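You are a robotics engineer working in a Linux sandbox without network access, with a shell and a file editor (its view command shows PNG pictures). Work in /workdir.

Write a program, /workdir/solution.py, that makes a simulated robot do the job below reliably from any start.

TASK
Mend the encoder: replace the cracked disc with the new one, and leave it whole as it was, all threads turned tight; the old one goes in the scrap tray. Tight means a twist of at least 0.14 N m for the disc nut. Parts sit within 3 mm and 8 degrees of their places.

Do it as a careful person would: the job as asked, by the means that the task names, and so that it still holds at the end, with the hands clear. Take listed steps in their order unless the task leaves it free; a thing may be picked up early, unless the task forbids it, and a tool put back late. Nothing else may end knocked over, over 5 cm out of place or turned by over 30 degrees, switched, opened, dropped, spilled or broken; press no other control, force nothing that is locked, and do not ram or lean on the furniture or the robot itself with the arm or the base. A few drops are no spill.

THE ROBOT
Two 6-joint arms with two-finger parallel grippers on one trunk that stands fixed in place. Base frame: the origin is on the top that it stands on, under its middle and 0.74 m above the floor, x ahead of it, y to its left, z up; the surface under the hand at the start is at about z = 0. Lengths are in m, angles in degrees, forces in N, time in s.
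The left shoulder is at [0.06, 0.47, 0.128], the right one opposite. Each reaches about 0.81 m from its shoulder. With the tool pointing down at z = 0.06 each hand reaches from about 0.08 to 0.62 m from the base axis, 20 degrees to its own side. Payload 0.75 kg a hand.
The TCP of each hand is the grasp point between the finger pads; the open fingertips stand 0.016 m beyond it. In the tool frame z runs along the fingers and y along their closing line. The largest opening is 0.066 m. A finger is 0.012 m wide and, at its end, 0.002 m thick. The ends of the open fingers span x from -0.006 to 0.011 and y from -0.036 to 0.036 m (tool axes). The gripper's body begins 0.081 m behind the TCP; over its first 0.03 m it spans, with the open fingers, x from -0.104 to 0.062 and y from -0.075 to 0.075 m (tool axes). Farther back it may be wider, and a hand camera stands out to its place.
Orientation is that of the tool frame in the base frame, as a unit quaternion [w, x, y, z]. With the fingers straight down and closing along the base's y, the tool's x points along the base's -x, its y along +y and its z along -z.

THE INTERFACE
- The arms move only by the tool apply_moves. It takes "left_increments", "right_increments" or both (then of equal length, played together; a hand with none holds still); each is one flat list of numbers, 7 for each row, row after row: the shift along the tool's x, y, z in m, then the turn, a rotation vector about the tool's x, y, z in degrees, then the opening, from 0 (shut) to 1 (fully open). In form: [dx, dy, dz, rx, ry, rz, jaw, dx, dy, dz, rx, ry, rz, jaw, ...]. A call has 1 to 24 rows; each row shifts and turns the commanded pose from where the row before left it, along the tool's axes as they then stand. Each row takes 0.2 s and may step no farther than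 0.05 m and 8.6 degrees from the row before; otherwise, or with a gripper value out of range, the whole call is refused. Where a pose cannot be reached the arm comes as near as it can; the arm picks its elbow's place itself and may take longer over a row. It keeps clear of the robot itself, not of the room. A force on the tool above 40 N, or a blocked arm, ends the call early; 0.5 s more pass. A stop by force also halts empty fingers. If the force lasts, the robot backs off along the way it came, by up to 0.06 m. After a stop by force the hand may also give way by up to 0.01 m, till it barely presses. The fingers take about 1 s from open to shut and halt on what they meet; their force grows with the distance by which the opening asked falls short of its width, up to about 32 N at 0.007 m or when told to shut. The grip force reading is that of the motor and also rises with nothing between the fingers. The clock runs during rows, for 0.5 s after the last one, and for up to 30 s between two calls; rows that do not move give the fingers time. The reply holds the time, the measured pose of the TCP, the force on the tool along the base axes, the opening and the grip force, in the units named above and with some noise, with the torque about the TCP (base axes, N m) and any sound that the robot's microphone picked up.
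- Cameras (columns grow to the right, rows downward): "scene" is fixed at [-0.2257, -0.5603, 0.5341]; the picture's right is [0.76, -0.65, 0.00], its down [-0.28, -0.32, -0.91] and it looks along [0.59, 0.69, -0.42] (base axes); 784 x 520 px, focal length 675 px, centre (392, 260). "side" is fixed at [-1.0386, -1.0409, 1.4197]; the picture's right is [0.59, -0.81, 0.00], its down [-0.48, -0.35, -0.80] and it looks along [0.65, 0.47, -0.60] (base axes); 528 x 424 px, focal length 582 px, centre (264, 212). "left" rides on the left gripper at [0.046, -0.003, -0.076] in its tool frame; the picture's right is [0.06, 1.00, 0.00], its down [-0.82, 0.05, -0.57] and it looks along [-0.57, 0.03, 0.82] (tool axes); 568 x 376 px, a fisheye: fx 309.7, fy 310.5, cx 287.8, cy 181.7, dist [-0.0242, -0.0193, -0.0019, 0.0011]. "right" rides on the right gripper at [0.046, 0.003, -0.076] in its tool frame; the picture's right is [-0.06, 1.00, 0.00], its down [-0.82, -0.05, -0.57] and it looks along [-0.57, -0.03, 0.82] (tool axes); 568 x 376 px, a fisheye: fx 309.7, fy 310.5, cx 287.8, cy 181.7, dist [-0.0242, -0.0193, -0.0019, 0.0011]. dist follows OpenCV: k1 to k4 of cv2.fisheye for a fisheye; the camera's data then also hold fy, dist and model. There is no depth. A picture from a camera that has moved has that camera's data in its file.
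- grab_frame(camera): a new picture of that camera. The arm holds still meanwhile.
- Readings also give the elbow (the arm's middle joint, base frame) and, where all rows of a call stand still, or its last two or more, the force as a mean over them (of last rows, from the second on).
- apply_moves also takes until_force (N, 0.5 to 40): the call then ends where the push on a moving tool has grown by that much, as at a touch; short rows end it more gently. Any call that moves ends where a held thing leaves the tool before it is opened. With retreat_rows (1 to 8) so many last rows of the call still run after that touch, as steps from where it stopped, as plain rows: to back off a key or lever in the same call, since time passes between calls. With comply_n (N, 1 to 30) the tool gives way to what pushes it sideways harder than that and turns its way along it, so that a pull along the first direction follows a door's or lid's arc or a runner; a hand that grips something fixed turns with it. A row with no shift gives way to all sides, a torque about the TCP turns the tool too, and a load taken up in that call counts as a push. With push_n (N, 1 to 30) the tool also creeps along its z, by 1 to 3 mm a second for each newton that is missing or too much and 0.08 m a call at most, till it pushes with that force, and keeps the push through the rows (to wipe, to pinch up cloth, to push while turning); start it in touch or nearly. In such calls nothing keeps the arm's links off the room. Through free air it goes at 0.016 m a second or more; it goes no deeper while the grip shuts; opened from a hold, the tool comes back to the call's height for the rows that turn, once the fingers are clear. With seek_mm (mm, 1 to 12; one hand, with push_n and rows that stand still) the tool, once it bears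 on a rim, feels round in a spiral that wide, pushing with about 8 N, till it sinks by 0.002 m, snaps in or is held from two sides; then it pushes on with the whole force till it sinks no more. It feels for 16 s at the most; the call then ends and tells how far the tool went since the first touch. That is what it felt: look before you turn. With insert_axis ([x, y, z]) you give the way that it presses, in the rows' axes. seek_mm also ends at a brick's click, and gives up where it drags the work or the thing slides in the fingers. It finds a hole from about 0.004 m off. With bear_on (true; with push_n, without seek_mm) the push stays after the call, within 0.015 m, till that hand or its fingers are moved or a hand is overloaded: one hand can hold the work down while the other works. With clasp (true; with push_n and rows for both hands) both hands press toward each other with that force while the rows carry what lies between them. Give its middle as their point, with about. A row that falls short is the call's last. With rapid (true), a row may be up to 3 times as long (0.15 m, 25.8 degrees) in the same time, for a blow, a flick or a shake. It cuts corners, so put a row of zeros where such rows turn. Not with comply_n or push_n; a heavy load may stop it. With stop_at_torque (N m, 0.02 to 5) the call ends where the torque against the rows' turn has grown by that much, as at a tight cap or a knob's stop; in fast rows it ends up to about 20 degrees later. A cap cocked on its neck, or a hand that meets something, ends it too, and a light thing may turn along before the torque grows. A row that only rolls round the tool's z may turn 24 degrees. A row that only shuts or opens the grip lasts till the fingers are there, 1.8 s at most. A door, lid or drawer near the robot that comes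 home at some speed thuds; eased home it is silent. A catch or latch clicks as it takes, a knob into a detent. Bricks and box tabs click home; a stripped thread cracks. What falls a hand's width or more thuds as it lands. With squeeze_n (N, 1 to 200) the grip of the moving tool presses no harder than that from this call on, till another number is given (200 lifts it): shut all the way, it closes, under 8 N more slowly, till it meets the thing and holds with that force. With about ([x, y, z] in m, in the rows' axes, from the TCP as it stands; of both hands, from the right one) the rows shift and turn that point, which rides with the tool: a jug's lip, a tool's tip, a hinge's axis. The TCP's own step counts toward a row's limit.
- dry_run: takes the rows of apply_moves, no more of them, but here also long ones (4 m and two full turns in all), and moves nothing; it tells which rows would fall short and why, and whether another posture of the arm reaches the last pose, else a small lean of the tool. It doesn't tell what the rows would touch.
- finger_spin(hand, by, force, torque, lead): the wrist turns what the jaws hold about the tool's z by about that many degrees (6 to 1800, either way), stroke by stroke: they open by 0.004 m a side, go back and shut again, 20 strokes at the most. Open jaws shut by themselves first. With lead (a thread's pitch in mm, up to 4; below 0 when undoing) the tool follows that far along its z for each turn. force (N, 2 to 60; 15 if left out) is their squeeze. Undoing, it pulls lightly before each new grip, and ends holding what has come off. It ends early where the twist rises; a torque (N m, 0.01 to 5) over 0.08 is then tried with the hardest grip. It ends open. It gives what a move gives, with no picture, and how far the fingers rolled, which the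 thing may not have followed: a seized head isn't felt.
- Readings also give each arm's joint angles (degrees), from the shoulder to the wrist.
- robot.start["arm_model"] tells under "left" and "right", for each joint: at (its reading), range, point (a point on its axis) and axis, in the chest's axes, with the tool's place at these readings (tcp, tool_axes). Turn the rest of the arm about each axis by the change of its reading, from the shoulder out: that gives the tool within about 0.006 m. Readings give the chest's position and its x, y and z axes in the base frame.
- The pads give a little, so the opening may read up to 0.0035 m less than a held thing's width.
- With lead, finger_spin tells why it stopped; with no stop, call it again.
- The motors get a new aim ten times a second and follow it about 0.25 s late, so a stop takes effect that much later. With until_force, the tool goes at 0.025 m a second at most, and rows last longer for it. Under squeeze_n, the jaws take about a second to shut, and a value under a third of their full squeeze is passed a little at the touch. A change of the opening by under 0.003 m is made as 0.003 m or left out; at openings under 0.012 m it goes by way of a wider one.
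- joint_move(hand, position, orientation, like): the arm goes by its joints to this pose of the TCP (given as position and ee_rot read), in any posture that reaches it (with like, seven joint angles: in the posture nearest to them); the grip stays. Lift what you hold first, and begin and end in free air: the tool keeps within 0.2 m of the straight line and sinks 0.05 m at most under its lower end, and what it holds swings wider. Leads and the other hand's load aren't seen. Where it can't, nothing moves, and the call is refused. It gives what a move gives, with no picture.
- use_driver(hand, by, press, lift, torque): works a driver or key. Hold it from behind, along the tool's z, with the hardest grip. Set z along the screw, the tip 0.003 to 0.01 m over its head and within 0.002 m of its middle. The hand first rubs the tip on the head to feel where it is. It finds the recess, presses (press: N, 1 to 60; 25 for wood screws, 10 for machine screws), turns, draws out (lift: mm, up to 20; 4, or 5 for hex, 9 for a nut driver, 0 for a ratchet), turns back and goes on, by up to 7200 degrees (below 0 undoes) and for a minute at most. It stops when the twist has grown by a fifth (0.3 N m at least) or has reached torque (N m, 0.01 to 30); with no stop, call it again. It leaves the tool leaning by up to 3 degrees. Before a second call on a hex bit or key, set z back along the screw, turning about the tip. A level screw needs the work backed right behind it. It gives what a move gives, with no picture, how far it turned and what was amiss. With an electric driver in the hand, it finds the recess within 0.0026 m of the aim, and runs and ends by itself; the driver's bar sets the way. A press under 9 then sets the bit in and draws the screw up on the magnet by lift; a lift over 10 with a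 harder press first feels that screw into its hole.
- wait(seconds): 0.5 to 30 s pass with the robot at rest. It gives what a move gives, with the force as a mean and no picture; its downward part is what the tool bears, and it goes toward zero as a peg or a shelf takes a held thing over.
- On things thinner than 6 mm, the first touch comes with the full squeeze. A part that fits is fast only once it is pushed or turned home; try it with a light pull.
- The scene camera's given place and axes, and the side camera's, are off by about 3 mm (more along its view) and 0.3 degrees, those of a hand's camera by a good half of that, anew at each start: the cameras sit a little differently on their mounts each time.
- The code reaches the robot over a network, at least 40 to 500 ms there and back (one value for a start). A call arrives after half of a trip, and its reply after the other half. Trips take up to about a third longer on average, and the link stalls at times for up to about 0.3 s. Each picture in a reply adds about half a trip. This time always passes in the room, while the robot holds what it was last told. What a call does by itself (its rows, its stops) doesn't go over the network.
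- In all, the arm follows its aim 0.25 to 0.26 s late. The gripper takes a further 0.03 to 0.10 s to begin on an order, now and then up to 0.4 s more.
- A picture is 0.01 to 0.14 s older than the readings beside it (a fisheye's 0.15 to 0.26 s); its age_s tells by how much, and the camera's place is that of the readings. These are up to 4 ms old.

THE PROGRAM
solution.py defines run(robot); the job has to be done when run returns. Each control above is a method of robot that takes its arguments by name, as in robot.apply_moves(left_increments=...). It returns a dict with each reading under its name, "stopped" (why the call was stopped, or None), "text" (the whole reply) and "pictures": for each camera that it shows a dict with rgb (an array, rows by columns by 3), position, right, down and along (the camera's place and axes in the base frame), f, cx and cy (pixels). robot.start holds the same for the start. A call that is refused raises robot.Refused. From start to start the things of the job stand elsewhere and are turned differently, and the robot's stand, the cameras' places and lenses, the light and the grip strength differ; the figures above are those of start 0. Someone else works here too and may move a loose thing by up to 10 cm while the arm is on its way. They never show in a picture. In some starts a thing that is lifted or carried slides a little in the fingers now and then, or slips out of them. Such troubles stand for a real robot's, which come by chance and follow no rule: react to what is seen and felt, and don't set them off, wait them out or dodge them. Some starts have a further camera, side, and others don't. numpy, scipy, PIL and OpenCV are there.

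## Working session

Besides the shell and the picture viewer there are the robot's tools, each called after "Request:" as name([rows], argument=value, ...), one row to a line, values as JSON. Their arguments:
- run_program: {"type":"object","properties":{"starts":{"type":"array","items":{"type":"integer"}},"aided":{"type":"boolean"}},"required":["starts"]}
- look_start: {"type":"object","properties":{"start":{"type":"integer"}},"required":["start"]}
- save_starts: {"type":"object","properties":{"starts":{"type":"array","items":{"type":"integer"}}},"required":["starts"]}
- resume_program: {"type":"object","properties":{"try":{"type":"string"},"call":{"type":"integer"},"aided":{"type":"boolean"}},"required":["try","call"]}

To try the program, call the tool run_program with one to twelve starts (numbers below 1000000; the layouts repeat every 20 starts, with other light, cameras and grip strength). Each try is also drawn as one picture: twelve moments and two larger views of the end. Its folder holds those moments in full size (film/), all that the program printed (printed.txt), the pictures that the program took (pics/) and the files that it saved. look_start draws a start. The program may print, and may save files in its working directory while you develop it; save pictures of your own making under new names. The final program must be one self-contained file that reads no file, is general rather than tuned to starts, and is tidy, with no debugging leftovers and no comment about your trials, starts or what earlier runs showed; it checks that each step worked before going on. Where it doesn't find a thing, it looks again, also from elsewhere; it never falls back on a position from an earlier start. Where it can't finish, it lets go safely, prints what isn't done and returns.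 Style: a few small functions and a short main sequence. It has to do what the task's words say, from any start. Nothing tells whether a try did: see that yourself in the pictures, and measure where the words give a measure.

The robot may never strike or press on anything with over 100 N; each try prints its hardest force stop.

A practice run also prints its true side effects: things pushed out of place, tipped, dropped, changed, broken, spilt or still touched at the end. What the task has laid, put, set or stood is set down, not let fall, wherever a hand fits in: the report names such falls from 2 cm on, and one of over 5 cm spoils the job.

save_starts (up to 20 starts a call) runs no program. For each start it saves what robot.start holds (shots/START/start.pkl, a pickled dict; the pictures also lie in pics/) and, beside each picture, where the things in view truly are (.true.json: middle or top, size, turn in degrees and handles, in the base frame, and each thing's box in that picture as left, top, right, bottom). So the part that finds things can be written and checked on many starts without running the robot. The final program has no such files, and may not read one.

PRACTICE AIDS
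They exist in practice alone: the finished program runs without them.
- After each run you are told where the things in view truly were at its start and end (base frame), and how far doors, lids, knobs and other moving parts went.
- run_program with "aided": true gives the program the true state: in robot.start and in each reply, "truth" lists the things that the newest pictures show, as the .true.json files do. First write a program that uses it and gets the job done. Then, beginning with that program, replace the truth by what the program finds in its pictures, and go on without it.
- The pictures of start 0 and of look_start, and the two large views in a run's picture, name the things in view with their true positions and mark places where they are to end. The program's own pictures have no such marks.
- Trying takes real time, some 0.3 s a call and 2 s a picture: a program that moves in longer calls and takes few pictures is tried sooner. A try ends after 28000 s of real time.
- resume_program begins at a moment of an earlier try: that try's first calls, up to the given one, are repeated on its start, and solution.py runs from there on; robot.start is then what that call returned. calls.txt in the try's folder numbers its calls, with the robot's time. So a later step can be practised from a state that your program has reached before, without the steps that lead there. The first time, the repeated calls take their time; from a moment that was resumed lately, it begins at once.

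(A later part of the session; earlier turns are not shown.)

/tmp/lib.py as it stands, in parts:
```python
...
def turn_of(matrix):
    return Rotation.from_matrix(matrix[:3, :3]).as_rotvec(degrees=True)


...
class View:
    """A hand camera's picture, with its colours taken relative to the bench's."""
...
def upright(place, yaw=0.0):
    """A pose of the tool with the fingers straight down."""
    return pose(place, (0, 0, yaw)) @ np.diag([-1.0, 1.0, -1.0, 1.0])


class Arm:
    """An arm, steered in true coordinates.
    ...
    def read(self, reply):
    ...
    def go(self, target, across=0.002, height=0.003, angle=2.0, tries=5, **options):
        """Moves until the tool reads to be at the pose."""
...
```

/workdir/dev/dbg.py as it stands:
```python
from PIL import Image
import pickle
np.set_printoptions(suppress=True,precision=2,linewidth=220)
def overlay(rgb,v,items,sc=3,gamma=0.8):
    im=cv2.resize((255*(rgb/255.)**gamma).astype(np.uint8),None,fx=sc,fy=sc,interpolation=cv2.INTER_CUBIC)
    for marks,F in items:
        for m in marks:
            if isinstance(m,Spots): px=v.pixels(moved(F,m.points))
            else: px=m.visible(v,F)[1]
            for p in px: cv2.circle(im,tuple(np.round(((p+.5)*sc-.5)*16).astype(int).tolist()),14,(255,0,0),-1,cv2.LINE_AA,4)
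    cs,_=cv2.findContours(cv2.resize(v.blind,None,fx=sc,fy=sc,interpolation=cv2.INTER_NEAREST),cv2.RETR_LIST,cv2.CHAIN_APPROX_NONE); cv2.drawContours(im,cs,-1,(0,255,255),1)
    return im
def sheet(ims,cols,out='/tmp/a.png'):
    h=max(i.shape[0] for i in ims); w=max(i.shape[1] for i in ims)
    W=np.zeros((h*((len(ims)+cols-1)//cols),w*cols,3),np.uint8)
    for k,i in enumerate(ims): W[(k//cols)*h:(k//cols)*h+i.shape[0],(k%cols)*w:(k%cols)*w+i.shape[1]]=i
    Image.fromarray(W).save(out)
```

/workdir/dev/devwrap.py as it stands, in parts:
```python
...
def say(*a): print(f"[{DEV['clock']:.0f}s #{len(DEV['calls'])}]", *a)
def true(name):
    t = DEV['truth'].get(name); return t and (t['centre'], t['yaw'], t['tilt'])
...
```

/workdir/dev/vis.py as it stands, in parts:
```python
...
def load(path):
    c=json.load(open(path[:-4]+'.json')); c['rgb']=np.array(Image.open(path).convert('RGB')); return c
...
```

```bash
cd /workdir; cat > /tmp/sh3.py <<'E'
import pickle,numpy as np,sys
np.set_printoptions(suppress=True,precision=2,linewidth=250,sign=' ',floatmode='fixed')
out=pickle.load(open('/tmp/cmds.pkl','rb'))
for d,hand,qc,qc1,q,q1,path,t,qq in out[:60]:
    print(hand[0],f'{t:5.1f}','dcmd',qc1-qc,'ik-read',q1-qq,'lag(read)',qc1-qq)
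E
python3 /tmp/sh3.py; python3 - <<'E'
import pickle
D=pickle.load(open('/workdir/runs/012_start1/dev.pkl','rb'))
for n,k,r in D['calls'][20:23]: print(n,k,r['text'])
E
```

```text
r   2.7 dcmd [-13.75 -33.05  37.30  -0.12  -6.08 -13.87] ik-read [ 0.06  0.02 -0.01 -0.02  0.03  0.05] lag(read) [ 0.11 -0.66  0.69 -0.20 -0.21 -0.14]
r   8.8 dcmd [ 19.50  35.51 -35.00   0.24   1.98  19.61] ik-read [ 0.03  0.01  0.06 -0.04 -0.03  0.07] lag(read) [ 0.11  0.55 -0.62  0.13  0.58  0.27]
r  11.7 dcmd [ 13.03 -11.73  12.24   0.28  -3.32  13.16] ik-read [-0.00  0.06 -0.14 -0.05  0.08  0.06] lag(read) [-0.26 -0.78  0.02  0.41 -0.25 -0.17]
r  14.6 dcmd [15.73 -4.51  5.51  0.16 -1.02 15.74] ik-read [ 0.00  0.12 -0.14 -0.05  0.14  0.06] lag(read) [-0.33 -1.09  0.43  0.67 -0.17 -0.24]
r  18.2 dcmd [-48.25 -19.39  17.49  -0.46   3.24 -48.53] ik-read [ 0.09  0.00  0.00 -0.02  0.01 -0.03] lag(read) [-0.07  0.02 -0.38 -0.29  0.37 -0.06]
r  34.2 dcmd [ 29.40  47.06 -38.33  -0.19  -8.45  29.88] ik-read [ 0.01  0.07 -0.14 -0.03  0.03  0.10] lag(read) [-0.07  0.78 -1.21  0.13  0.82  0.01]
r  35.8 dcmd [ 0.11 -1.99 -0.42  0.34  0.82 -0.44] ik-read [ 0.02 -0.01 -0.04 -0.01 -0.04 -0.04] lag(read) [-0.17 -1.21 -0.43  0.27  0.04 -0.33]
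r  37.3 dcmd [-0.26 -0.09  0.68  0.05 -0.70  0.02] ik-read [ 0.02 -0.03 -0.01 -0.02  0.01 -0.04] lag(read) [-0.43 -1.30  0.35  0.32 -0.47 -0.31]
r  38.9 dcmd [-0.10 -0.06  0.75  0.06 -0.54  0.01] ik-read [-0.01  0.00  0.01  0.03 -0.05 -0.06] lag(read) [-0.43 -1.26  0.60  0.37 -0.51 -0.20]
r  40.4 dcmd [ 0.02  0.00  0.23  0.01  0.02  0.41] ik-read [ 0.08  0.02 -0.11 -0.01  0.10  0.06] lag(read) [-0.31 -1.25  0.33  0.38 -0.28  0.01]
r  42.0 dcmd [ 0.04 -0.02 -0.50  0.05  0.68 -0.44] ik-read [ 0.02  0.07 -0.06  0.01 -0.04  0.01] lag(read) [-0.27 -1.17 -0.17  0.43 -0.01 -0.43]
r  43.5 dcmd [ 0.05 -0.04 -1.78  0.04  1.65 -0.17] ik-read [ 0.02  0.16 -0.28  0.01  0.25 -0.05] lag(read) [-0.22 -1.21 -0.44  0.47  0.05 -0.19]
r  45.1 dcmd [ 0.06 -0.13 -0.06  0.03 -0.70  0.44] ik-read [-0.00  0.00 -0.02 -0.01 -0.08 -0.02] lag(read) [-0.16 -1.34 -0.41  0.40 -0.25 -0.05]
r  46.7 dcmd [ 0.08  0.03 -0.22 -0.05  0.70 -0.03] ik-read [-0.00 -0.01 -0.06 -0.01 -0.03 -0.03] lag(read) [-0.08 -1.21 -0.63  0.35  0.35 -0.09]
r  48.3 dcmd [ 0.10  1.98 -0.22 -0.05  0.18 -0.03] ik-read [ 0.00  0.05 -0.12 -0.05  0.19 -0.03] lag(read) [ 0.02  0.67 -0.55  0.39  0.22 -0.12]
r  49.8 dcmd [ 0.08 -0.02  0.50  0.09 -0.70 -0.03] ik-read [-0.00  0.06 -0.18 -0.06  0.13  0.04] lag(read) [-0.00  0.45 -0.05  0.39 -0.18  0.05]
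r  51.4 dcmd [-0.03 -1.99  0.25  0.01 -0.02  0.09] ik-read [-0.04 -0.05  0.08 -0.01 -0.02  0.00] lag(read) [-0.23 -1.54  0.30  0.39 -0.20 -0.05]
r  52.9 dcmd [-0.34  2.61  1.67 -0.05 -2.31 -0.56] ik-read [-0.02  0.05  0.03  0.03 -0.08 -0.07] lag(read) [-0.47  0.57  0.67  0.34 -0.60 -0.61]
r  54.5 dcmd [-0.22  0.00  0.42 -0.30 -0.21 -0.11] ik-read [-0.08 -0.01 -0.07  0.04  0.04 -0.03] lag(read) [-0.29  0.47  0.29  0.04 -0.22 -0.22]
r  56.1 dcmd [ 0.26 -0.05 -0.49 -0.10  0.70  0.44] ik-read [ 0.02  0.02 -0.02 -0.00  0.07 -0.04] lag(read) [ 0.07  0.42 -0.20 -0.06  0.48  0.22]
r  57.6 dcmd [ 0.24 -1.95 -0.32 -0.06  0.24  0.36] ik-read [-0.04  0.00 -0.01 -0.04  0.00 -0.05] lag(read) [ 0.11 -1.53 -0.53  0.28  0.22 -0.03]
r  59.1 dcmd [ 0.10 -0.05 -0.33  0.38 -0.70 -0.44] ik-read [ 0.01 -0.06  0.00  0.12 -0.03 -0.07] lag(read) [ 0.01 -1.49 -0.26  0.56 -0.38 -0.17]
r  60.7 dcmd [-0.25  2.01  0.47  0.12 -0.04  0.44] ik-read [ 0.03  0.11 -0.09 -0.02  0.07  0.00] lag(read) [-0.24  0.63 -0.19  0.28  0.08 -0.03]
r  62.3 dcmd [ 0.49 -3.01 -1.32 -0.34  2.56  0.42] ik-read [ 0.01 -0.02 -0.01  0.04 -0.01 -0.02] lag(read) [ 0.15 -1.19 -1.31  0.04  0.75  0.30]
r  63.9 dcmd [ 0.18  2.01 -0.84 -0.10  0.44  0.05] ik-read [-0.01  0.00  0.07 -0.03 -0.00  0.04] lag(read) [ 0.03  0.43 -0.35  0.24  0.19  0.15]
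r  65.5 dcmd [-0.26 -2.00  0.94  0.34 -0.71 -0.44] ik-read [-0.03 -0.02 -0.01  0.07 -0.12  0.05] lag(read) [-0.23 -1.17 -0.21  0.37 -0.23 -0.29]
r  67.0 dcmd [-0.08  2.00  0.19 -0.04 -0.17 -0.21] ik-read [-0.03 -0.01 -0.01 -0.03 -0.07  0.04] lag(read) [-0.32  0.82 -0.52  0.34  0.20 -0.50]
r  68.6 dcmd [-0.09  0.33 -0.51  0.07  0.70 -0.20] ik-read [-0.02 -0.02  0.02 -0.04 -0.12 -0.01] lag(read) [-0.41  0.56 -0.63  0.41  0.21 -0.30]
r  70.1 dcmd [-0.12 -2.00  0.52  0.09 -0.71  0.43] ik-read [ 0.05  0.03 -0.10 -0.05  0.03  0.01] lag(read) [-0.42 -1.45 -0.11  0.40 -0.21 -0.16]
r  71.7 dcmd [ 0.47 -0.45  3.30 -0.01 -3.11  0.27] ik-read [-0.01 -0.04  0.01 -0.01  0.04  0.08] lag(read) [-0.05 -1.70  0.39  0.39 -0.31 -0.09]
r  73.2 dcmd [ 0.17 -0.17  0.38 -0.05 -0.10 -0.44] ik-read [ 0.03 -0.05 -0.03  0.04 -0.08 -0.06] lag(read) [ 0.02 -1.57  0.27  0.24 -0.32 -0.24]
r  74.9 dcmd [-0.62  2.25 -3.51 -0.29  3.46 -0.00] ik-read [ 0.02 -0.00 -0.08  0.05  0.04 -0.03] lag(read) [-0.20  0.68 -0.94  0.15  0.55 -0.04]
r  76.5 dcmd [ 0.04  0.34 -0.75 -0.01  0.15  0.16] ik-read [ 0.04 -0.06  0.07 -0.01 -0.10 -0.00] lag(read) [-0.15  0.52 -0.39  0.14  0.00  0.02]
r  78.0 dcmd [ 0.01 -2.01  0.54  0.05 -0.73  0.02] ik-read [ 0.02 -0.04  0.05 -0.12  0.01  0.07] lag(read) [-0.24 -1.49  0.25  0.29 -0.63  0.04]
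r  79.6 dcmd [-0.05 -0.12  0.53  0.29 -0.42 -0.04] ik-read [-0.02  0.04 -0.16 -0.07  0.07  0.04] lag(read) [-0.29 -1.52  0.18  0.38 -0.35  0.00]
r  81.1 dcmd [-0.02 -0.11  0.15  0.01  0.70 -0.02] ik-read [-0.02  0.01 -0.00 -0.07 -0.06  0.04] lag(read) [-0.31 -1.43  0.12  0.39  0.35 -0.02]
r  84.3 dcmd [  1.61 -40.73  65.72   0.05 -25.34   1.26] ik-read [-0.01  0.01 -0.03 -0.00 -0.09 -0.04] lag(read) [-0.50 -0.56  0.35  0.54 -0.29 -0.75]
r  85.9 dcmd [-0.32  2.00 -0.01  0.02  0.70 -0.46] ik-read [-0.01  0.05 -0.04 -0.07  0.07  0.06] lag(read) [-0.22  1.14  0.13  0.27  0.41 -0.31]
r  87.4 dcmd [ 0.26  0.67 -0.49 -0.34 -0.05  0.44] ik-read [-0.02  0.00 -0.00  0.03  0.01 -0.00] lag(read) [-0.26  1.11 -0.35  0.13  0.16 -0.37]
r  88.9 dcmd [-0.03  0.03 -0.25 -0.08 -0.66 -0.44] ik-read [-0.03  0.05 -0.04  0.07  0.07 -0.09] lag(read) [-0.29  0.74 -0.50  0.25 -0.19 -0.61]
r  90.5 dcmd [-0.04 -1.99 -0.10  0.35  0.69  0.43] ik-read [ 0.09 -0.01  0.07 -0.10 -0.06  0.06] lag(read) [-0.33 -0.25 -0.50  0.40  0.29 -0.48]
r  92.1 dcmd [-0.19  1.99 -0.13  0.03  0.01 -0.42] ik-read [-0.09 -0.03 -0.02  0.01  0.01 -0.06] lag(read) [-0.52  1.04 -0.63  0.42  0.30 -0.80]
r  93.7 dcmd [-0.77 -3.36 -1.27 -0.33  2.61 -0.80] ik-read [ 0.08  0.08  0.02  0.01 -0.01 -0.02] lag(read) [-0.39 -0.21 -0.80  0.19  0.51 -0.30]
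r  95.3 dcmd [ 0.05  1.98 -0.24  0.02  0.20  0.49] ik-read [-0.02  0.06 -0.10  0.01  0.11 -0.07] lag(read) [-0.23  0.67 -0.54  0.21  0.42 -0.10]
r  96.8 dcmd [ 0.21 -1.98  0.51  0.04 -0.73  0.21] ik-read [ 0.00  0.05 -0.02  0.09  0.01 -0.03] lag(read) [-0.02 -0.52  0.07  0.35 -0.11  0.00]
r  98.4 dcmd [ 0.22  1.99  0.41  0.05  0.07  0.08] ik-read [-0.03  0.03 -0.02 -0.02 -0.06 -0.05] lag(read) [-0.10  0.97 -0.02  0.30  0.26 -0.22]
r 100.0 dcmd [-0.07 -1.99 -0.50  0.23  0.63 -0.44] ik-read [ 0.08  0.03 -0.04 -0.07 -0.03  0.02] lag(read) [-0.37 -0.42 -0.52  0.52  0.19 -0.46]
r 101.5 dcmd [-0.35  1.99 -0.07  0.11 -0.69 -0.05] ik-read [ 0.01  0.07  0.01  0.08 -0.03 -0.07] lag(read) [-0.62  0.87 -0.48  0.33  0.01 -0.51]
r 103.1 dcmd [ 0.43  1.29  2.32 -0.33 -3.12  0.77] ik-read [ 0.01  0.15 -0.13  0.05  0.00 -0.07] lag(read) [-0.49  0.86  0.13  0.41 -0.22 -0.64]
r 104.7 dcmd [-0.27 -1.99  0.25  0.34 -0.07 -0.54] ik-read [ 0.17  0.06 -0.01 -0.16  0.01  0.14] lag(read) [-0.86 -0.53  0.28  0.65 -0.09 -1.37]
r 106.2 dcmd [-0.35  2.00  0.03  0.14  0.71 -0.89] ik-read [-0.04  0.04  0.01  0.00 -0.04 -0.03] lag(read) [-0.72  0.67  0.22  0.49  0.42 -0.86]
r 107.8 dcmd [ 0.25 -2.00 -0.50 -0.30 -0.04  0.59] ik-read [ 0.09  0.10 -0.05  0.03  0.03  0.10] lag(read) [-0.37 -0.13 -0.28  0.30  0.27 -0.77]
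r 109.5 dcmd [ 0.31  1.99 -0.03 -0.21 -0.67  0.03] ik-read [-0.00  0.06 -0.06 -0.07  0.08 -0.04] lag(read) [-0.36  0.96 -0.31  0.39 -0.09 -0.44]
r 111.0 dcmd [ 0.03 -1.99 -0.01  0.36  0.05  0.42] ik-read [-0.02  0.14 -0.13 -0.01  0.09 -0.03] lag(read) [-0.33 -0.53 -0.32  0.45 -0.04 -0.42]
r 112.6 dcmd [ 0.76 -1.54 -1.53 -0.34  3.71  0.72] ik-read [ 0.05  0.01 -0.05 -0.04 -0.05  0.09] lag(read) [-0.27 -0.37 -0.85  0.40  0.67 -0.60]
r 114.1 dcmd [ 0.04  1.98 -0.56  0.32  0.27 -0.42] ik-read [ 0.08  0.12 -0.07 -0.09 -0.02  0.03] lag(read) [-0.32  1.11 -1.01  0.62  0.63 -0.62]
r 115.7 dcmd [-0.29 -1.97 -0.13  0.16 -0.73  0.42] ik-read [-0.05  0.10 -0.02 -0.01  0.01  0.02] lag(read) [-0.71 -0.36 -0.84  0.68  0.21 -0.79]
r 117.2 dcmd [-0.04  1.97  0.50 -0.07  0.73 -0.42] ik-read [-0.06  0.01 -0.04  0.06  0.02  0.00] lag(read) [-0.55  0.71 -0.34  0.41  0.54 -0.81]
r 118.8 dcmd [ 0.23 -1.98  0.14 -0.29 -0.72 -0.02] ik-read [-0.02  0.01 -0.00  0.05  0.03 -0.06] lag(read) [-0.32 -0.77 -0.10  0.22 -0.09 -0.63]
r 120.4 dcmd [ 0.12  1.98  0.20 -0.22 -0.12  0.45] ik-read [-0.00  0.06  0.02 -0.00 -0.06  0.04] lag(read) [-0.30  0.61  0.09  0.20  0.09 -0.28]
apply_moves {'right_increments': [2.8722441774986507e-07, -5.167612377871e-07, -2.2961288426159854e-10, 0.0002210260887307856, 3.736237484357988e-07, 0.2756422947602095, 1.0, 0.0005484781194603494, -0.0006787233563816664, 0.0012354583746468084, 0.2294185601852353, 0.1143767809936547, 0.11534523196746488, 1.0, 0.0, 0.0, 0.0, 0.0, 0.0, 0.0, 1.0, 0.0, 0.0, 0.0, 0.0, 0.0, 0.0, 1.0]} clock: 40.4
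left_position: [0.2454, 0.3328, 0.2799]
left_ee_rot: [0.0, 0.001, 1.0, -0.005]
left_wrist_force: [2.2, -1.8, 0.3]
left_mean force: [2.03, -1.9, 0.6]
left_wrist_torque: [-0.06, -0.08, 0.03]
left_finger_gap: 0.066
left_grasp_force: 0.0
left_joint angles: [36.1, -23.6, 0.0, 103.5, 0.5, 99.8, 36.0]
left_elbow: [0.0069, 0.509, 0.4269]
right_position: [0.2506, -0.0407, 0.1916]
right_ee_rot: [0.0, 0.002, 1.0, -0.001]
right_wrist_force: [3.9, 10.7, 4.5]
right_mean force: [4.31, 10.1, 3.1]
right_wrist_torque: [-0.18, 0.1, 0.03]
right_finger_gap: 0.066
right_grasp_force: 0.0
right_joint angles: [66.0, 22.6, 0.0, 65.7, 0.0, 91.8, 66.2]
right_elbow: [0.129, -0.3139, 0.3821]
right joints allow a turn about the tool's z of: [100.0, -240.0]
chest position: [0.0, -0.0001, 0.128]
chest axes: [[1.0, 0.0, 0.0], [0.0, 1.0, 0.0], [0.0, 0.0, 1.0]]
apply_moves {'right_increments': [0.0003964996277200372, -0.0008958025548975665, -0.0018031753540483086, 0.2423757079815273, 0.10687298812179913, -0.25427701810669345, 1.0, 0.000351583828168911, 0.0004283318705046585, -0.0009609621067701857, -0.11487239311712416, 0.000490885938352323, -0.22996877078122221, 1.0, 0.0, 0.0, 0.0, 0.0, 0.0, 0.0, 1.0, 0.0, 0.0, 0.0, 0.0, 0.0, 0.0, 1.0]} clock: 42.0
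left_position: [0.2453, 0.3329, 0.2799]
left_ee_rot: [0.0, 0.001, 1.0, -0.005]
left_wrist_force: [1.4, -1.5, 0.5]
left_mean force: [2.06, -1.86, 0.21]
left_wrist_torque: [-0.02, -0.09, 0.06]
left_finger_gap: 0.066
left_grasp_force: 0.1
left_joint angles: [36.0, -23.7, 0.0, 103.5, 0.5, 99.8, 36.0]
left_elbow: [0.0069, 0.509, 0.4269]
right_position: [0.2505, -0.0419, 0.1918]
right_ee_rot: [-0.001, 0.002, 1.0, -0.003]
right_wrist_force: [-0.4, 1.7, -3.4]
right_mean force: [0.11, 1.12, -2.76]
right_wrist_torque: [0.24, -0.11, 0.03]
right_finger_gap: 0.066
right_grasp_force: 0.1
right_joint angles: [66.0, 22.5, 0.0, 65.7, 0.0, 92.2, 66.2]
right_elbow: [0.1291, -0.315, 0.382]
right joints allow a turn about the tool's z of: [110.0, -240.0]
chest position: [0.0, -0.0001, 0.128]
chest axes: [[1.0, 0.0, 0.0], [0.0, 1.0, 0.0], [0.0, 0.0, 1.0]]
apply_moves {'right_increments': [0.00027343521617528843, -0.0006151483515876854, -1.3153153807232698e-06, 0.17647752941865108, 0.07844507005213033, -0.00013998625266470934, 1.0, 0.0003557567937156614, 0.0007263556572602164, -0.009644941407339819, -0.343606053166827, -0.11485805801772107, -0.23478337591229098, 1.0, 0.0, 0.0, 0.0, 0.0, 0.0, 0.0, 1.0, 0.0, 0.0, 0.0, 0.0, 0.0, 0.0, 1.0]} clock: 43.5
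left_position: [0.2452, 0.333, 0.28]
left_ee_rot: [0.0, 0.001, 1.0, -0.005]
left_wrist_force: [1.5, -1.9, 1.1]
left_mean force: [1.58, -1.93, 0.24]
left_wrist_torque: [-0.03, -0.08, 0.02]
left_finger_gap: 0.066
left_grasp_force: 0.3
left_joint angles: [36.0, -23.7, 0.0, 103.5, 0.5, 99.9, 36.0]
left_elbow: [0.0069, 0.509, 0.4269]
right_position: [0.2501, -0.0427, 0.2001]
right_ee_rot: [-0.002, -0.002, 1.0, -0.005]
right_wrist_force: [-1.0, -2.1, -4.5]
right_mean force: [-0.81, -2.33, -4.84]
right_wrist_torque: [0.24, -0.04, -0.03]
right_finger_gap: 0.066
right_grasp_force: 0.1
right_joint angles: [66.0, 22.5, 0.0, 64.2, 0.0, 93.8, 65.8]
right_elbow: [0.1291, -0.315, 0.382]
right joints allow a turn about the tool's z of: [110.0, -240.0]
chest position: [0.0, -0.0001, 0.128]
chest axes: [[1.0, 0.0, 0.0], [0.0, 1.0, 0.0], [0.0, 0.0, 1.0]]
```

```bash
cd /workdir; cat > /tmp/sh4.py <<'E'
import pickle,numpy as np,sys
sys.path.insert(0,'/tmp')
from lib import *
import matplotlib; matplotlib.use('Agg'); import matplotlib.pyplot as plt
out=pickle.load(open('/tmp/cmds.pkl','rb'))
fig,ax=plt.subplots(6,3,figsize=(18,14))
for c,d in enumerate(sorted({o[0] for o in out})):
    for j in range(6):
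        for hand,col in (('right','r'),('left','b')):
            O=[o for o in out if o[0]==d and o[1]==hand]
            dq=np.array([o[5][j]-o[4][j] for o in O]); lag=np.array([o[3][j]-o[5][j] for o in O])
            ax[j,c].plot(np.clip(dq,-3,3),lag,col+'.')
        ax[j,c].grid(); ax[j,c].set_title(f'{d} j{j} lag vs dq')
plt.tight_layout(); plt.savefig('/tmp/a.png',dpi=80)
E
python3 /tmp/sh4.py
```

```text
Traceback (most recent call last):
  File "/tmp/sh4.py", line 4, in <module>
    import matplotlib; matplotlib.use('Agg'); import matplotlib.pyplot as plt
    ^^^^^^^^^^^^^^^^^
ModuleNotFoundError: No module named 'matplotlib'
```

```bash
cd /workdir; cat > dev/e10.py <<'E'
def run(robot):
    a=Arm(robot,'right')
    T=upright((0.25,-0.04,0.19))
    a.go(T,tries=2)
    def show(tag):
        say(tag, (a.reading[:3,3]-T[:3,3])*1000, turn_of(a.reading@np.linalg.inv(T)), 'F',a.force)
    def raw(rows):
        a.read(robot.apply_moves(right_increments=[float(v) for r in rows for v in (*r,1.0)]))
    for k in range(6): raw([[0]*6]); show('zero')
    for k in range(10): raw([[0,1e-5*(-1)**k,0,0,0,0]]); show('tiny')
    for k in range(6): raw([[0,1e-5*(-1)**k,0,0,0,0],[0]*6,[0]*6]); show('tiny+rest')
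    for ax in (1,0,2):
      for sg in (1,-1):
        for k in range(10):
            r=[0]*6; r[ax]=0.0005*sg*(1 if ax<2 else -1)
            raw([r]); show(f'ax{ax} {sg}')
E
cat > dev/build.sh <<'E'
#!/bin/bash
# build.sh [experiment file] : practice build with the logging wrapper
cd /workdir/dev
parts="p1_geom.py p2_view.py p3_models.py p4_arm.py"
for f in p5_bench.py p6_job.py; do [ -f $f ] && parts="$parts $f"; done
cat $parts > /tmp/lib.py
if [ "$1" = final ]; then cat $parts > ../solution.py; else cat $parts $1 devwrap.py > ../solution.py; fi
python3 -m py_compile ../solution.py && wc -l ../solution.py
E
chmod +x dev/build.sh; dev/build.sh e10.py
```

```text
578 ../solution.py
```

Request:
run_program(starts=[1], aided=true)

```text
start 1: the program ran to its end; ended at 85 s after 84 calls; force stops 0; side effects: none; picture: runs/013_start1/film.png
truly, at the start (base frame, m): new disc middle [0.247, -0.22, 0.011], turned -74.0 degrees; encoder cover middle [0.275, -0.02, 0.123], turned -90.0 degrees; scrap top [0.285, 0.21, 0.004], turned -90.0 degrees; leaflet middle [0.488, -0.064, 0.133], turned -95.0 degrees; spares tray middle [0.247, -0.22, 0.01], turned -74.0 degrees; scrap tray middle [0.285, 0.21, 0.01], turned -90.0 degrees
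truly, at the end (base frame, m): new disc middle [0.247, -0.22, 0.011], turned -74.0 degrees; encoder cover middle [0.275, -0.02, 0.123], turned -90.0 degrees; scrap top [0.285, 0.21, 0.004], turned -90.0 degrees; leaflet middle [0.488, -0.064, 0.133], turned -95.0 degrees; spares tray middle [0.247, -0.22, 0.01], turned -74.0 degrees; scrap tray middle [0.285, 0.21, 0.01], turned -90.0 degrees
[4.  9.2 3.6]
[52s #50] ax0 1 [-2.   2.1 -2.7] [ 0.46 -0.23  0.23] F [3.9 8.2 2.5]
[53s #51] ax0 1 [-2.1  2.1 -2.7] [ 0.46 -0.23  0.23] F [3.8 6.9 1.9]
[54s #52] ax0 1 [-2.4  2.1 -3.2] [ 0.46 -0.23  0.23] F [4.5 9.1 3.2]
[55s #53] ax0 1 [-2.9  2.2 -3.2] [ 0.46 -0.23  0.23] F [ 5.5 10.2  3.4]
[56s #54] ax0 1 [-3.5  2.1 -3.3] [ 0.46 -0.23  0.23] F [3.8 9.9 3.3]
[57s #55] ax0 -1 [-3.7  2.1 -3.2] [ 0.46 -0.23  0.23] F [2.6 4.5 0.9]
[58s #56] ax0 -1 [-3.8  2.1 -3.1] [ 0.46 -0.23  0.23] F [2.  5.7 1.6]
[59s #57] ax0 -1 [-3.9  2.1 -3. ] [ 0.46 -0.23  0.34] F [2.6 4.8 0.3]
[60s #58] ax0 -1 [-3.9  2.1 -2.8] [ 0.46 -0.23  0.34] F [-0.3  0.9 -1. ]
[61s #59] ax0 -1 [-3.8  2.4 -2.8] [ 0.57 -0.23  0.34] F [1.8 4.9 0.5]
[62s #60] ax0 -1 [-3.1  1.9 -2.8] [ 0.57 -0.23  0.23] F [-1.3 -0.8 -1.7]
[63s #61] ax0 -1 [-3.   1.8 -2.7] [ 0.57 -0.23  0.23] F [2.4 3.2 0.4]
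[64s #62] ax0 -1 [-3.   1.8 -2.5] [ 0.57 -0.23  0.23] F [1.  3.7 0.4]
[65s #63] ax0 -1 [-2.9  1.8 -2.3] [ 0.57 -0.23  0.23] F [-1.9 -3.4 -3.5]
[66s #64] ax0 -1 [-2.   1.5 -1.8] [ 0.57 -0.34  0.23] F [ 0.1  1.3 -1. ]
[67s #65] ax2 1 [-1.9  1.6 -1.5] [ 0.57 -0.34  0.23] F [-2.7 -3.5 -3.7]
[68s #66] ax2 1 [-1.9  1.9 -1.1] [ 0.69 -0.34  0.23] F [-2.5 -5.2 -5.1]
[68s #67] ax2 1 [-1.7  1.9 -0.6] [ 0.69 -0.34  0.23] F [-2.6 -5.4 -4.7]
[70s #68] ax2 1 [-1.6  2.  -0.2] [ 0.69 -0.34  0.23] F [-1.2 -5.9 -4. ]
[70s #69] ax2 1 [-1.1  1.6  0.3] [ 0.69 -0.34  0.23] F [-1.3 -1.5 -3. ]
[71s #70] ax2 1 [-1.   1.3  1.3] [ 0.69 -0.34  0.23] F [-3.7 -6.8 -5.2]
[72s #71] ax2 1 [-0.9  1.4  1.6] [ 0.8  -0.34  0.23] F [-1.4  0.  -1.5]
[73s #72] ax2 1 [-1.   1.3  1.9] [ 0.69 -0.34  0.23] F [-2.1 -3.3 -3.1]
[74s #73] ax2 1 [-1.1  0.9  2.9] [ 0.57 -0.34  0.23] F [-3.1 -5.4 -4.8]
[75s #74] ax2 1 [-1.1  0.9  4. ] [ 0.69 -0.34  0.23] F [-2.7 -5.5 -4.5]
[76s #75] ax2 -1 [-1.1  1.   4.3] [ 0.69 -0.34  0.23] F [-0.6 -0.2 -0.7]
[77s #76] ax2 -1 [-1.1  1.   4.4] [ 0.69 -0.34  0.23] F [ 0.9  2.1 -1. ]
[78s #77] ax2 -1 [-1.1  1.   4.5] [ 0.69 -0.34  0.23] F [1.6 3.1 1.3]
[79s #78] ax2 -1 [-1.1  1.   4.5] [ 0.69 -0.34  0.23] F [1.2 4.  1.8]
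[80s #79] ax2 -1 [-1.1  1.   4.5] [ 0.69 -0.34  0.23] F [0.3 1.5 0.8]
[81s #80] ax2 -1 [-1.1  1.   4.5] [ 0.8  -0.34  0.23] F [0.4 1.4 0. ]
[82s #81] ax2 -1 [-0.8  1.7  4.3] [ 0.92 -0.34  0.23] F [1.5 4.1 2.7]
[83s #82] ax2 -1 [-0.8  1.6  4.2] [ 0.92 -0.34  0.23] F [1.8 4.6 2.7]
[84s #83] ax2 -1 [-0.7  1.8  2.4] [ 1.03 -0.34  0.23] F [2.4 8.4 4. ]
[85s #84] ax2 -1 [-0.7  1.8  2.2] [ 1.03 -0.34  0.23] F [1.6 4.8 2.4]
```

```bash
cd /workdir; head -50 runs/013_start1/printed.txt
```

```text
[5s #3] zero [ 0.6  3.9 -5.9] [-0.11 -0.11  0.11] F [ 4.5 10.2  3.4]
[6s #4] zero [ 0.5  3.8 -5.8] [-0.11 -0.11  0.11] F [3.8 9.  2.6]
[7s #5] zero [ 0.5  3.8 -5.7] [ 0.   -0.11  0.11] F [4.7 8.5 2.1]
[8s #6] zero [ 0.4  3.7 -5.6] [ 0.   -0.11  0.11] F [3.8 8.2 1.4]
[9s #7] zero [ 0.4  3.7 -5.5] [ 0.   -0.11  0.11] F [4.1 8.4 1.1]
[10s #8] zero [ 0.3  3.7 -5.1] [ 0.   -0.11  0.11] F [3.2 7.7 2.1]
[11s #9] tiny [ 0.2  3.7 -5. ] [ 0.   -0.11  0.11] F [3.6 7.9 1.8]
[12s #10] tiny [ 0.2  3.6 -4.8] [ 0.   -0.11  0.11] F [2.8 7.1 0.6]
[13s #11] tiny [ 0.2  3.6 -4.7] [ 0.11 -0.11  0.11] F [3.3 6.1 0.6]
[14s #12] tiny [ 0.1  3.2 -4.5] [ 0.11 -0.11  0.11] F [2.1 6.5 1.2]
[15s #13] tiny [ 0.1  3.2 -4.4] [ 0.11 -0.11  0.11] F [2.9 6.8 0.6]
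[16s #14] tiny [ 0.1  3.2 -4.2] [ 0.11 -0.11  0.11] F [1.9 5.5 0.6]
[16s #15] tiny [ 0.1  3.2 -4.1] [ 0.23 -0.11  0.11] F [2.7 7.4 1.8]
[18s #16] tiny [ 0.   3.1 -4. ] [ 0.23 -0.11  0.11] F [3.3 5.9 0.1]
[19s #17] tiny [ 0.   3.1 -3.8] [ 0.23 -0.11  0.11] F [2.6 5.2 1.2]
[20s #18] tiny [ 0.   3.1 -3.7] [ 0.23 -0.11  0.11] F [1.7 5.3 0.9]
[21s #19] tiny+rest [-0.1  3.2 -3.5] [ 0.23 -0.23  0.11] F [1.8 4.7 1.2]
[22s #20] tiny+rest [-0.2  3.1 -3.3] [ 0.34 -0.23  0.11] F [2.1 4.3 0.1]
[24s #21] tiny+rest [-0.2  3.1 -3.1] [ 0.34 -0.23  0.11] F [ 2.4  4.5 -0.1]
[25s #22] tiny+rest [ 0.   3.1 -2.9] [ 0.34 -0.23  0.11] F [2.3 4.3 0.3]
[26s #23] tiny+rest [ 0.   3.1 -2.7] [ 0.34 -0.23  0.11] F [2.7 3.5 0.6]
[28s #24] tiny+rest [ 0.   3.1 -2.4] [ 0.34 -0.23  0.11] F [1.8 4.  0.4]
[28s #25] ax1 1 [-0.1  3.2 -2.1] [ 0.34 -0.23  0.11] F [1.5 3.6 0.5]
[30s #26] ax1 1 [-0.1  3.1 -2. ] [ 0.34 -0.23  0.11] F [1.1 3.4 0.2]
[30s #27] ax1 1 [-0.1  3.2 -1.8] [ 0.46 -0.23  0.11] F [1.9 3.7 0.9]
[32s #28] ax1 1 [-0.1  3.2 -1.7] [ 0.46 -0.23  0.11] F [ 1.5  1.3 -0.3]
[32s #29] ax1 1 [-0.3  3.1 -1.3] [ 0.46 -0.23  0.11] F [-1.6 -5.  -4.3]
[33s #30] ax1 1 [ 0.1  3.7 -0.3] [ 0.69 -0.34  0.11] F [-3.2 -6.1 -3.5]
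[34s #31] ax1 1 [0.1 3.8 0.1] [ 0.69 -0.34  0.11] F [-2.2 -4.5 -2.9]
[35s #32] ax1 1 [0.1 3.9 0.2] [ 0.8  -0.46  0.11] F [ 0.   0.4 -1. ]
[36s #33] ax1 1 [0.  4.2 0.2] [ 0.8  -0.46  0.23] F [-3.6 -5.7 -3.9]
[37s #34] ax1 1 [-0.5  4.6  0.5] [ 0.8  -0.46  0.23] F [-2.1 -4.5 -4.3]
[38s #35] ax1 -1 [-0.9  4.7  0.9] [ 0.92 -0.46  0.23] F [-0.1 -2.7 -2. ]
[39s #36] ax1 -1 [-0.9  4.7  1. ] [ 0.92 -0.46  0.23] F [1.2 1.5 1.4]
[40s #37] ax1 -1 [-0.9  4.8  1.1] [ 0.92 -0.46  0.23] F [ 0.2 -0.3 -0.9]
[41s #38] ax1 -1 [-0.9  4.8  1.2] [ 0.92 -0.46  0.23] F [0.6 1.3 0.2]
[42s #39] ax1 -1 [-0.9  4.7  1.2] [ 0.92 -0.46  0.23] F [3.2 6.7 2.5]
[43s #40] ax1 -1 [-0.9  4.6  1.1] [ 0.92 -0.46  0.23] F [2.  6.1 2.3]
[44s #41] ax1 -1 [-0.9  4.5  1. ] [ 0.92 -0.46  0.23] F [2.8 6.9 2.2]
[45s #42] ax1 -1 [-0.9  4.4  1. ] [ 0.92 -0.46  0.23] F [2.6 6.1 2.9]
[46s #43] ax1 -1 [-1.3  3.4 -1.3] [ 0.57 -0.34  0.23] F [3.9 9.  4. ]
[46s #44] ax1 -1 [-1.3  3.3 -1.4] [ 0.57 -0.23  0.23] F [3.5 8.2 3.5]
[47s #45] ax0 1 [-1.3  3.2 -1.4] [ 0.46 -0.23  0.23] F [3.2 7.9 2.5]
[48s #46] ax0 1 [-1.3  3.1 -1.4] [ 0.46 -0.23  0.23] F [2.7 6.8 2.1]
[49s #47] ax0 1 [-1.4  3.  -1.4] [ 0.46 -0.23  0.23] F [3.1 8.1 2.9]
[50s #48] ax0 1 [-1.8  2.3 -2.6] [ 0.46 -0.23  0.23] F [ 4.9 10.3  3.2]
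[51s #49] ax0 1 [-1.9  2.2 -2.7] [ 0.46 -0.23  0.23] F [4.  9.2 3.6]
[52s #50] ax0 1 [-2.   2.1 -2.7] [ 0.46 -0.23  0.23] F [3.9 8.2 2.5]
[53s #51] ax0 1 [-2.1  2.1 -2.7] [ 0.46 -0.23  0.23] F [3.8 6.9 1.9]
[54s #52] ax0 1 [-2.4  2.1 -3.2] [ 0.46 -0.23  0.23] F [4.5 9.1 3.2]
```

```bash
cd /workdir
cat > dev/load.py <<'E'
import sys,pickle
sys.path.insert(0,'/tmp')
exec(open('/tmp/lib.py').read())
exec(open('/workdir/dev/dbg.py').read())
def load(d):
    return pickle.load(open(f'/workdir/runs/{d}/dev.pkl','rb'))
def mkview(e):
    p=dict(e['picture'],rgb=cv2.imdecode(e['picture']['rgb'],1))
    v=View(p,e['bench'],e['tool'],e['mount'],e['gap']); v.rgb=p['rgb']; v.e=e
    return v
E
cat > /tmp/t1.py <<'E'
exec(open('/workdir/dev/load.py').read())
ims=[]
for d in ('012_start1','012_start6','012_start16'):
    D=load(d)
    for e in D['views']: ims.append(mkview(e).rgb)
sheet([cv2.resize(i,None,fx=.6,fy=.6,interpolation=cv2.INTER_AREA) for i in ims],6)
E
python3 /tmp/t1.py
```

```text
(no output)
```

View /tmp/a.png

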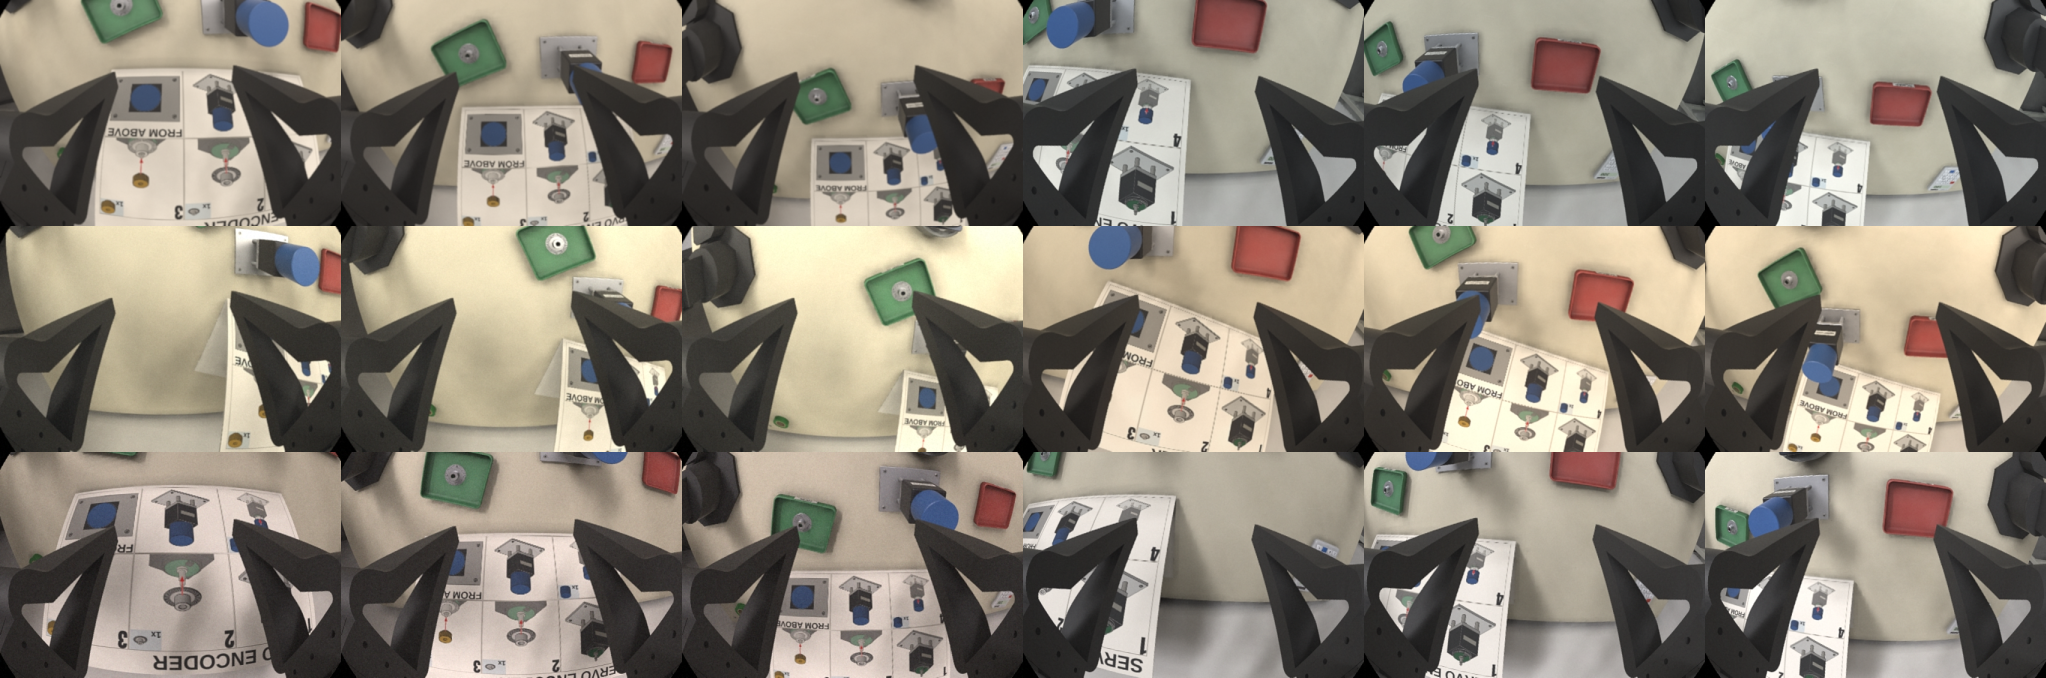

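```bash
cd /workdir; python3 - <<'E'
import json,glob,numpy as np
for s in range(20):
    T={}
    for f in glob.glob(f'shots/{s}/pics/*.true.json'):
        j=json.load(open(f))
        for t in (j if isinstance(j,list) else j.get('things',[])): T[t['name']]=t
    l=T['leaflet']; c=T['encoder cover']['centre']; d=T['new disc']['centre']
    yaw=np.radians(l['yaw']); u=np.array([np.cos(yaw),np.sin(yaw)]); n=np.array([-u[1],u[0]])
    rel=lambda p:(round(float((np.array(p[:2])-l['centre'][:2])@u),3),round(float((np.array(p[:2])-l['centre'][:2])@n),3))
    print(s,l['centre'],l['yaw'],l['size'],'servo',rel(c),'disc',rel(d),'scrap',rel(T['scrap tray']['centre']), [k for k in T if k not in ('leaflet','encoder cover','new disc','scrap tray','spares tray','scrap')], T['spares tray']['size'])
E
```

```text
0 [0.575, -0.102, 0.133] -97.0 [0.42, 0.193, 0.265] servo (0.005, -0.302) disc (0.162, -0.252) scrap (-0.225, -0.32) [] [0.125, 0.105, 0.02]
1 [0.488, -0.064, 0.133] -95.0 [0.42, 0.193, 0.265] servo (-0.025, -0.216) disc (0.176, -0.226) scrap (-0.255, -0.226) [] [0.125, 0.105, 0.02]
2 [0.546, 0.028, 0.133] -71.0 [0.42, 0.193, 0.265] servo (0.004, -0.288) disc (0.204, -0.433) scrap (-0.21, -0.204) ['calculator'] [0.125, 0.105, 0.02]
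3 [0.472, 0.035, 0.133] -99.0 [0.42, 0.193, 0.265] servo (0.044, -0.243) disc (0.267, -0.259) scrap (-0.185, -0.269) [] [0.125, 0.105, 0.02]
4 [0.566, 0.019, 0.133] -96.0 [0.42, 0.193, 0.265] servo (0.069, -0.285) disc (0.284, -0.217) scrap (-0.161, -0.299) [] [0.125, 0.105, 0.02]
5 [0.571, -0.192, 0.133] -85.0 [0.42, 0.193, 0.265] servo (-0.147, -0.284) disc (0.046, -0.343) scrap (-0.376, -0.254) ['calculator'] [0.125, 0.105, 0.02]Traceback (most recent call last):
  File "<stdin>", line 10, in <module>
KeyError: 'spares tray'
```

```bash
cd /workdir; python3 - <<'E'
import json,glob,numpy as np
for s in range(20):
    T={}
    for f in glob.glob(f'shots/{s}/pics/*.true.json'):
        j=json.load(open(f))
        for t in (j if isinstance(j,list) else j.get('things',[])): T[t['name']]=t
    l=T['leaflet']; c=T['encoder cover']['centre']; d=T['new disc']['centre']
    yaw=np.radians(l['yaw']); u=np.array([np.cos(yaw),np.sin(yaw)]); n=np.array([-u[1],u[0]])
    rel=lambda p:(round(float((np.array(p[:2])-l['centre'][:2])@u),3),round(float((np.array(p[:2])-l['centre'][:2])@n),3))
    print(s,l['centre'],l['yaw'],'servo',rel(c),'disc',rel(d),'scrap',rel(T['scrap tray']['centre']) if 'scrap tray' in T else '', [(k,T[k]['centre']) for k in T if k not in ('leaflet','encoder cover','new disc','scrap tray','spares tray','scrap')])
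E
```

```text
0 [0.575, -0.102, 0.133] -97.0 servo (0.005, -0.302) disc (0.162, -0.252) scrap (-0.225, -0.32) []
1 [0.488, -0.064, 0.133] -95.0 servo (-0.025, -0.216) disc (0.176, -0.226) scrap (-0.255, -0.226) []
2 [0.546, 0.028, 0.133] -71.0 servo (0.004, -0.288) disc (0.204, -0.433) scrap (-0.21, -0.204) [('calculator', [0.605, 0.4, 0.01])]
3 [0.472, 0.035, 0.133] -99.0 servo (0.044, -0.243) disc (0.267, -0.259) scrap (-0.185, -0.269) []
4 [0.566, 0.019, 0.133] -96.0 servo (0.069, -0.285) disc (0.284, -0.217) scrap (-0.161, -0.299) []
5 [0.571, -0.192, 0.133] -85.0 servo (-0.147, -0.284) disc (0.046, -0.343) scrap (-0.376, -0.254) [('calculator', [0.605, 0.4, 0.01])]
6 [0.53, 0.122, 0.133] -110.0 servo (0.174, -0.208) disc (0.299, -0.28) scrap (-0.046, -0.277) []
7 [0.53, -0.055, 0.133] -95.0 servo (-0.013, -0.257) disc (0.13, -0.355) scrap (-0.243, -0.267) []
8 [0.503, 0.084, 0.133] -79.0 servo (-0.0, -0.283) disc (0.178, -0.265) scrap (-0.224, -0.229) []
9 [0.581, -0.006, 0.133] -90.0 servo (0.064, -0.306) disc (0.275, -0.235) scrap (-0.166, -0.296) []Traceback (most recent call last):
  File "<stdin>", line 7, in <module>
KeyError: 'leaflet'
```

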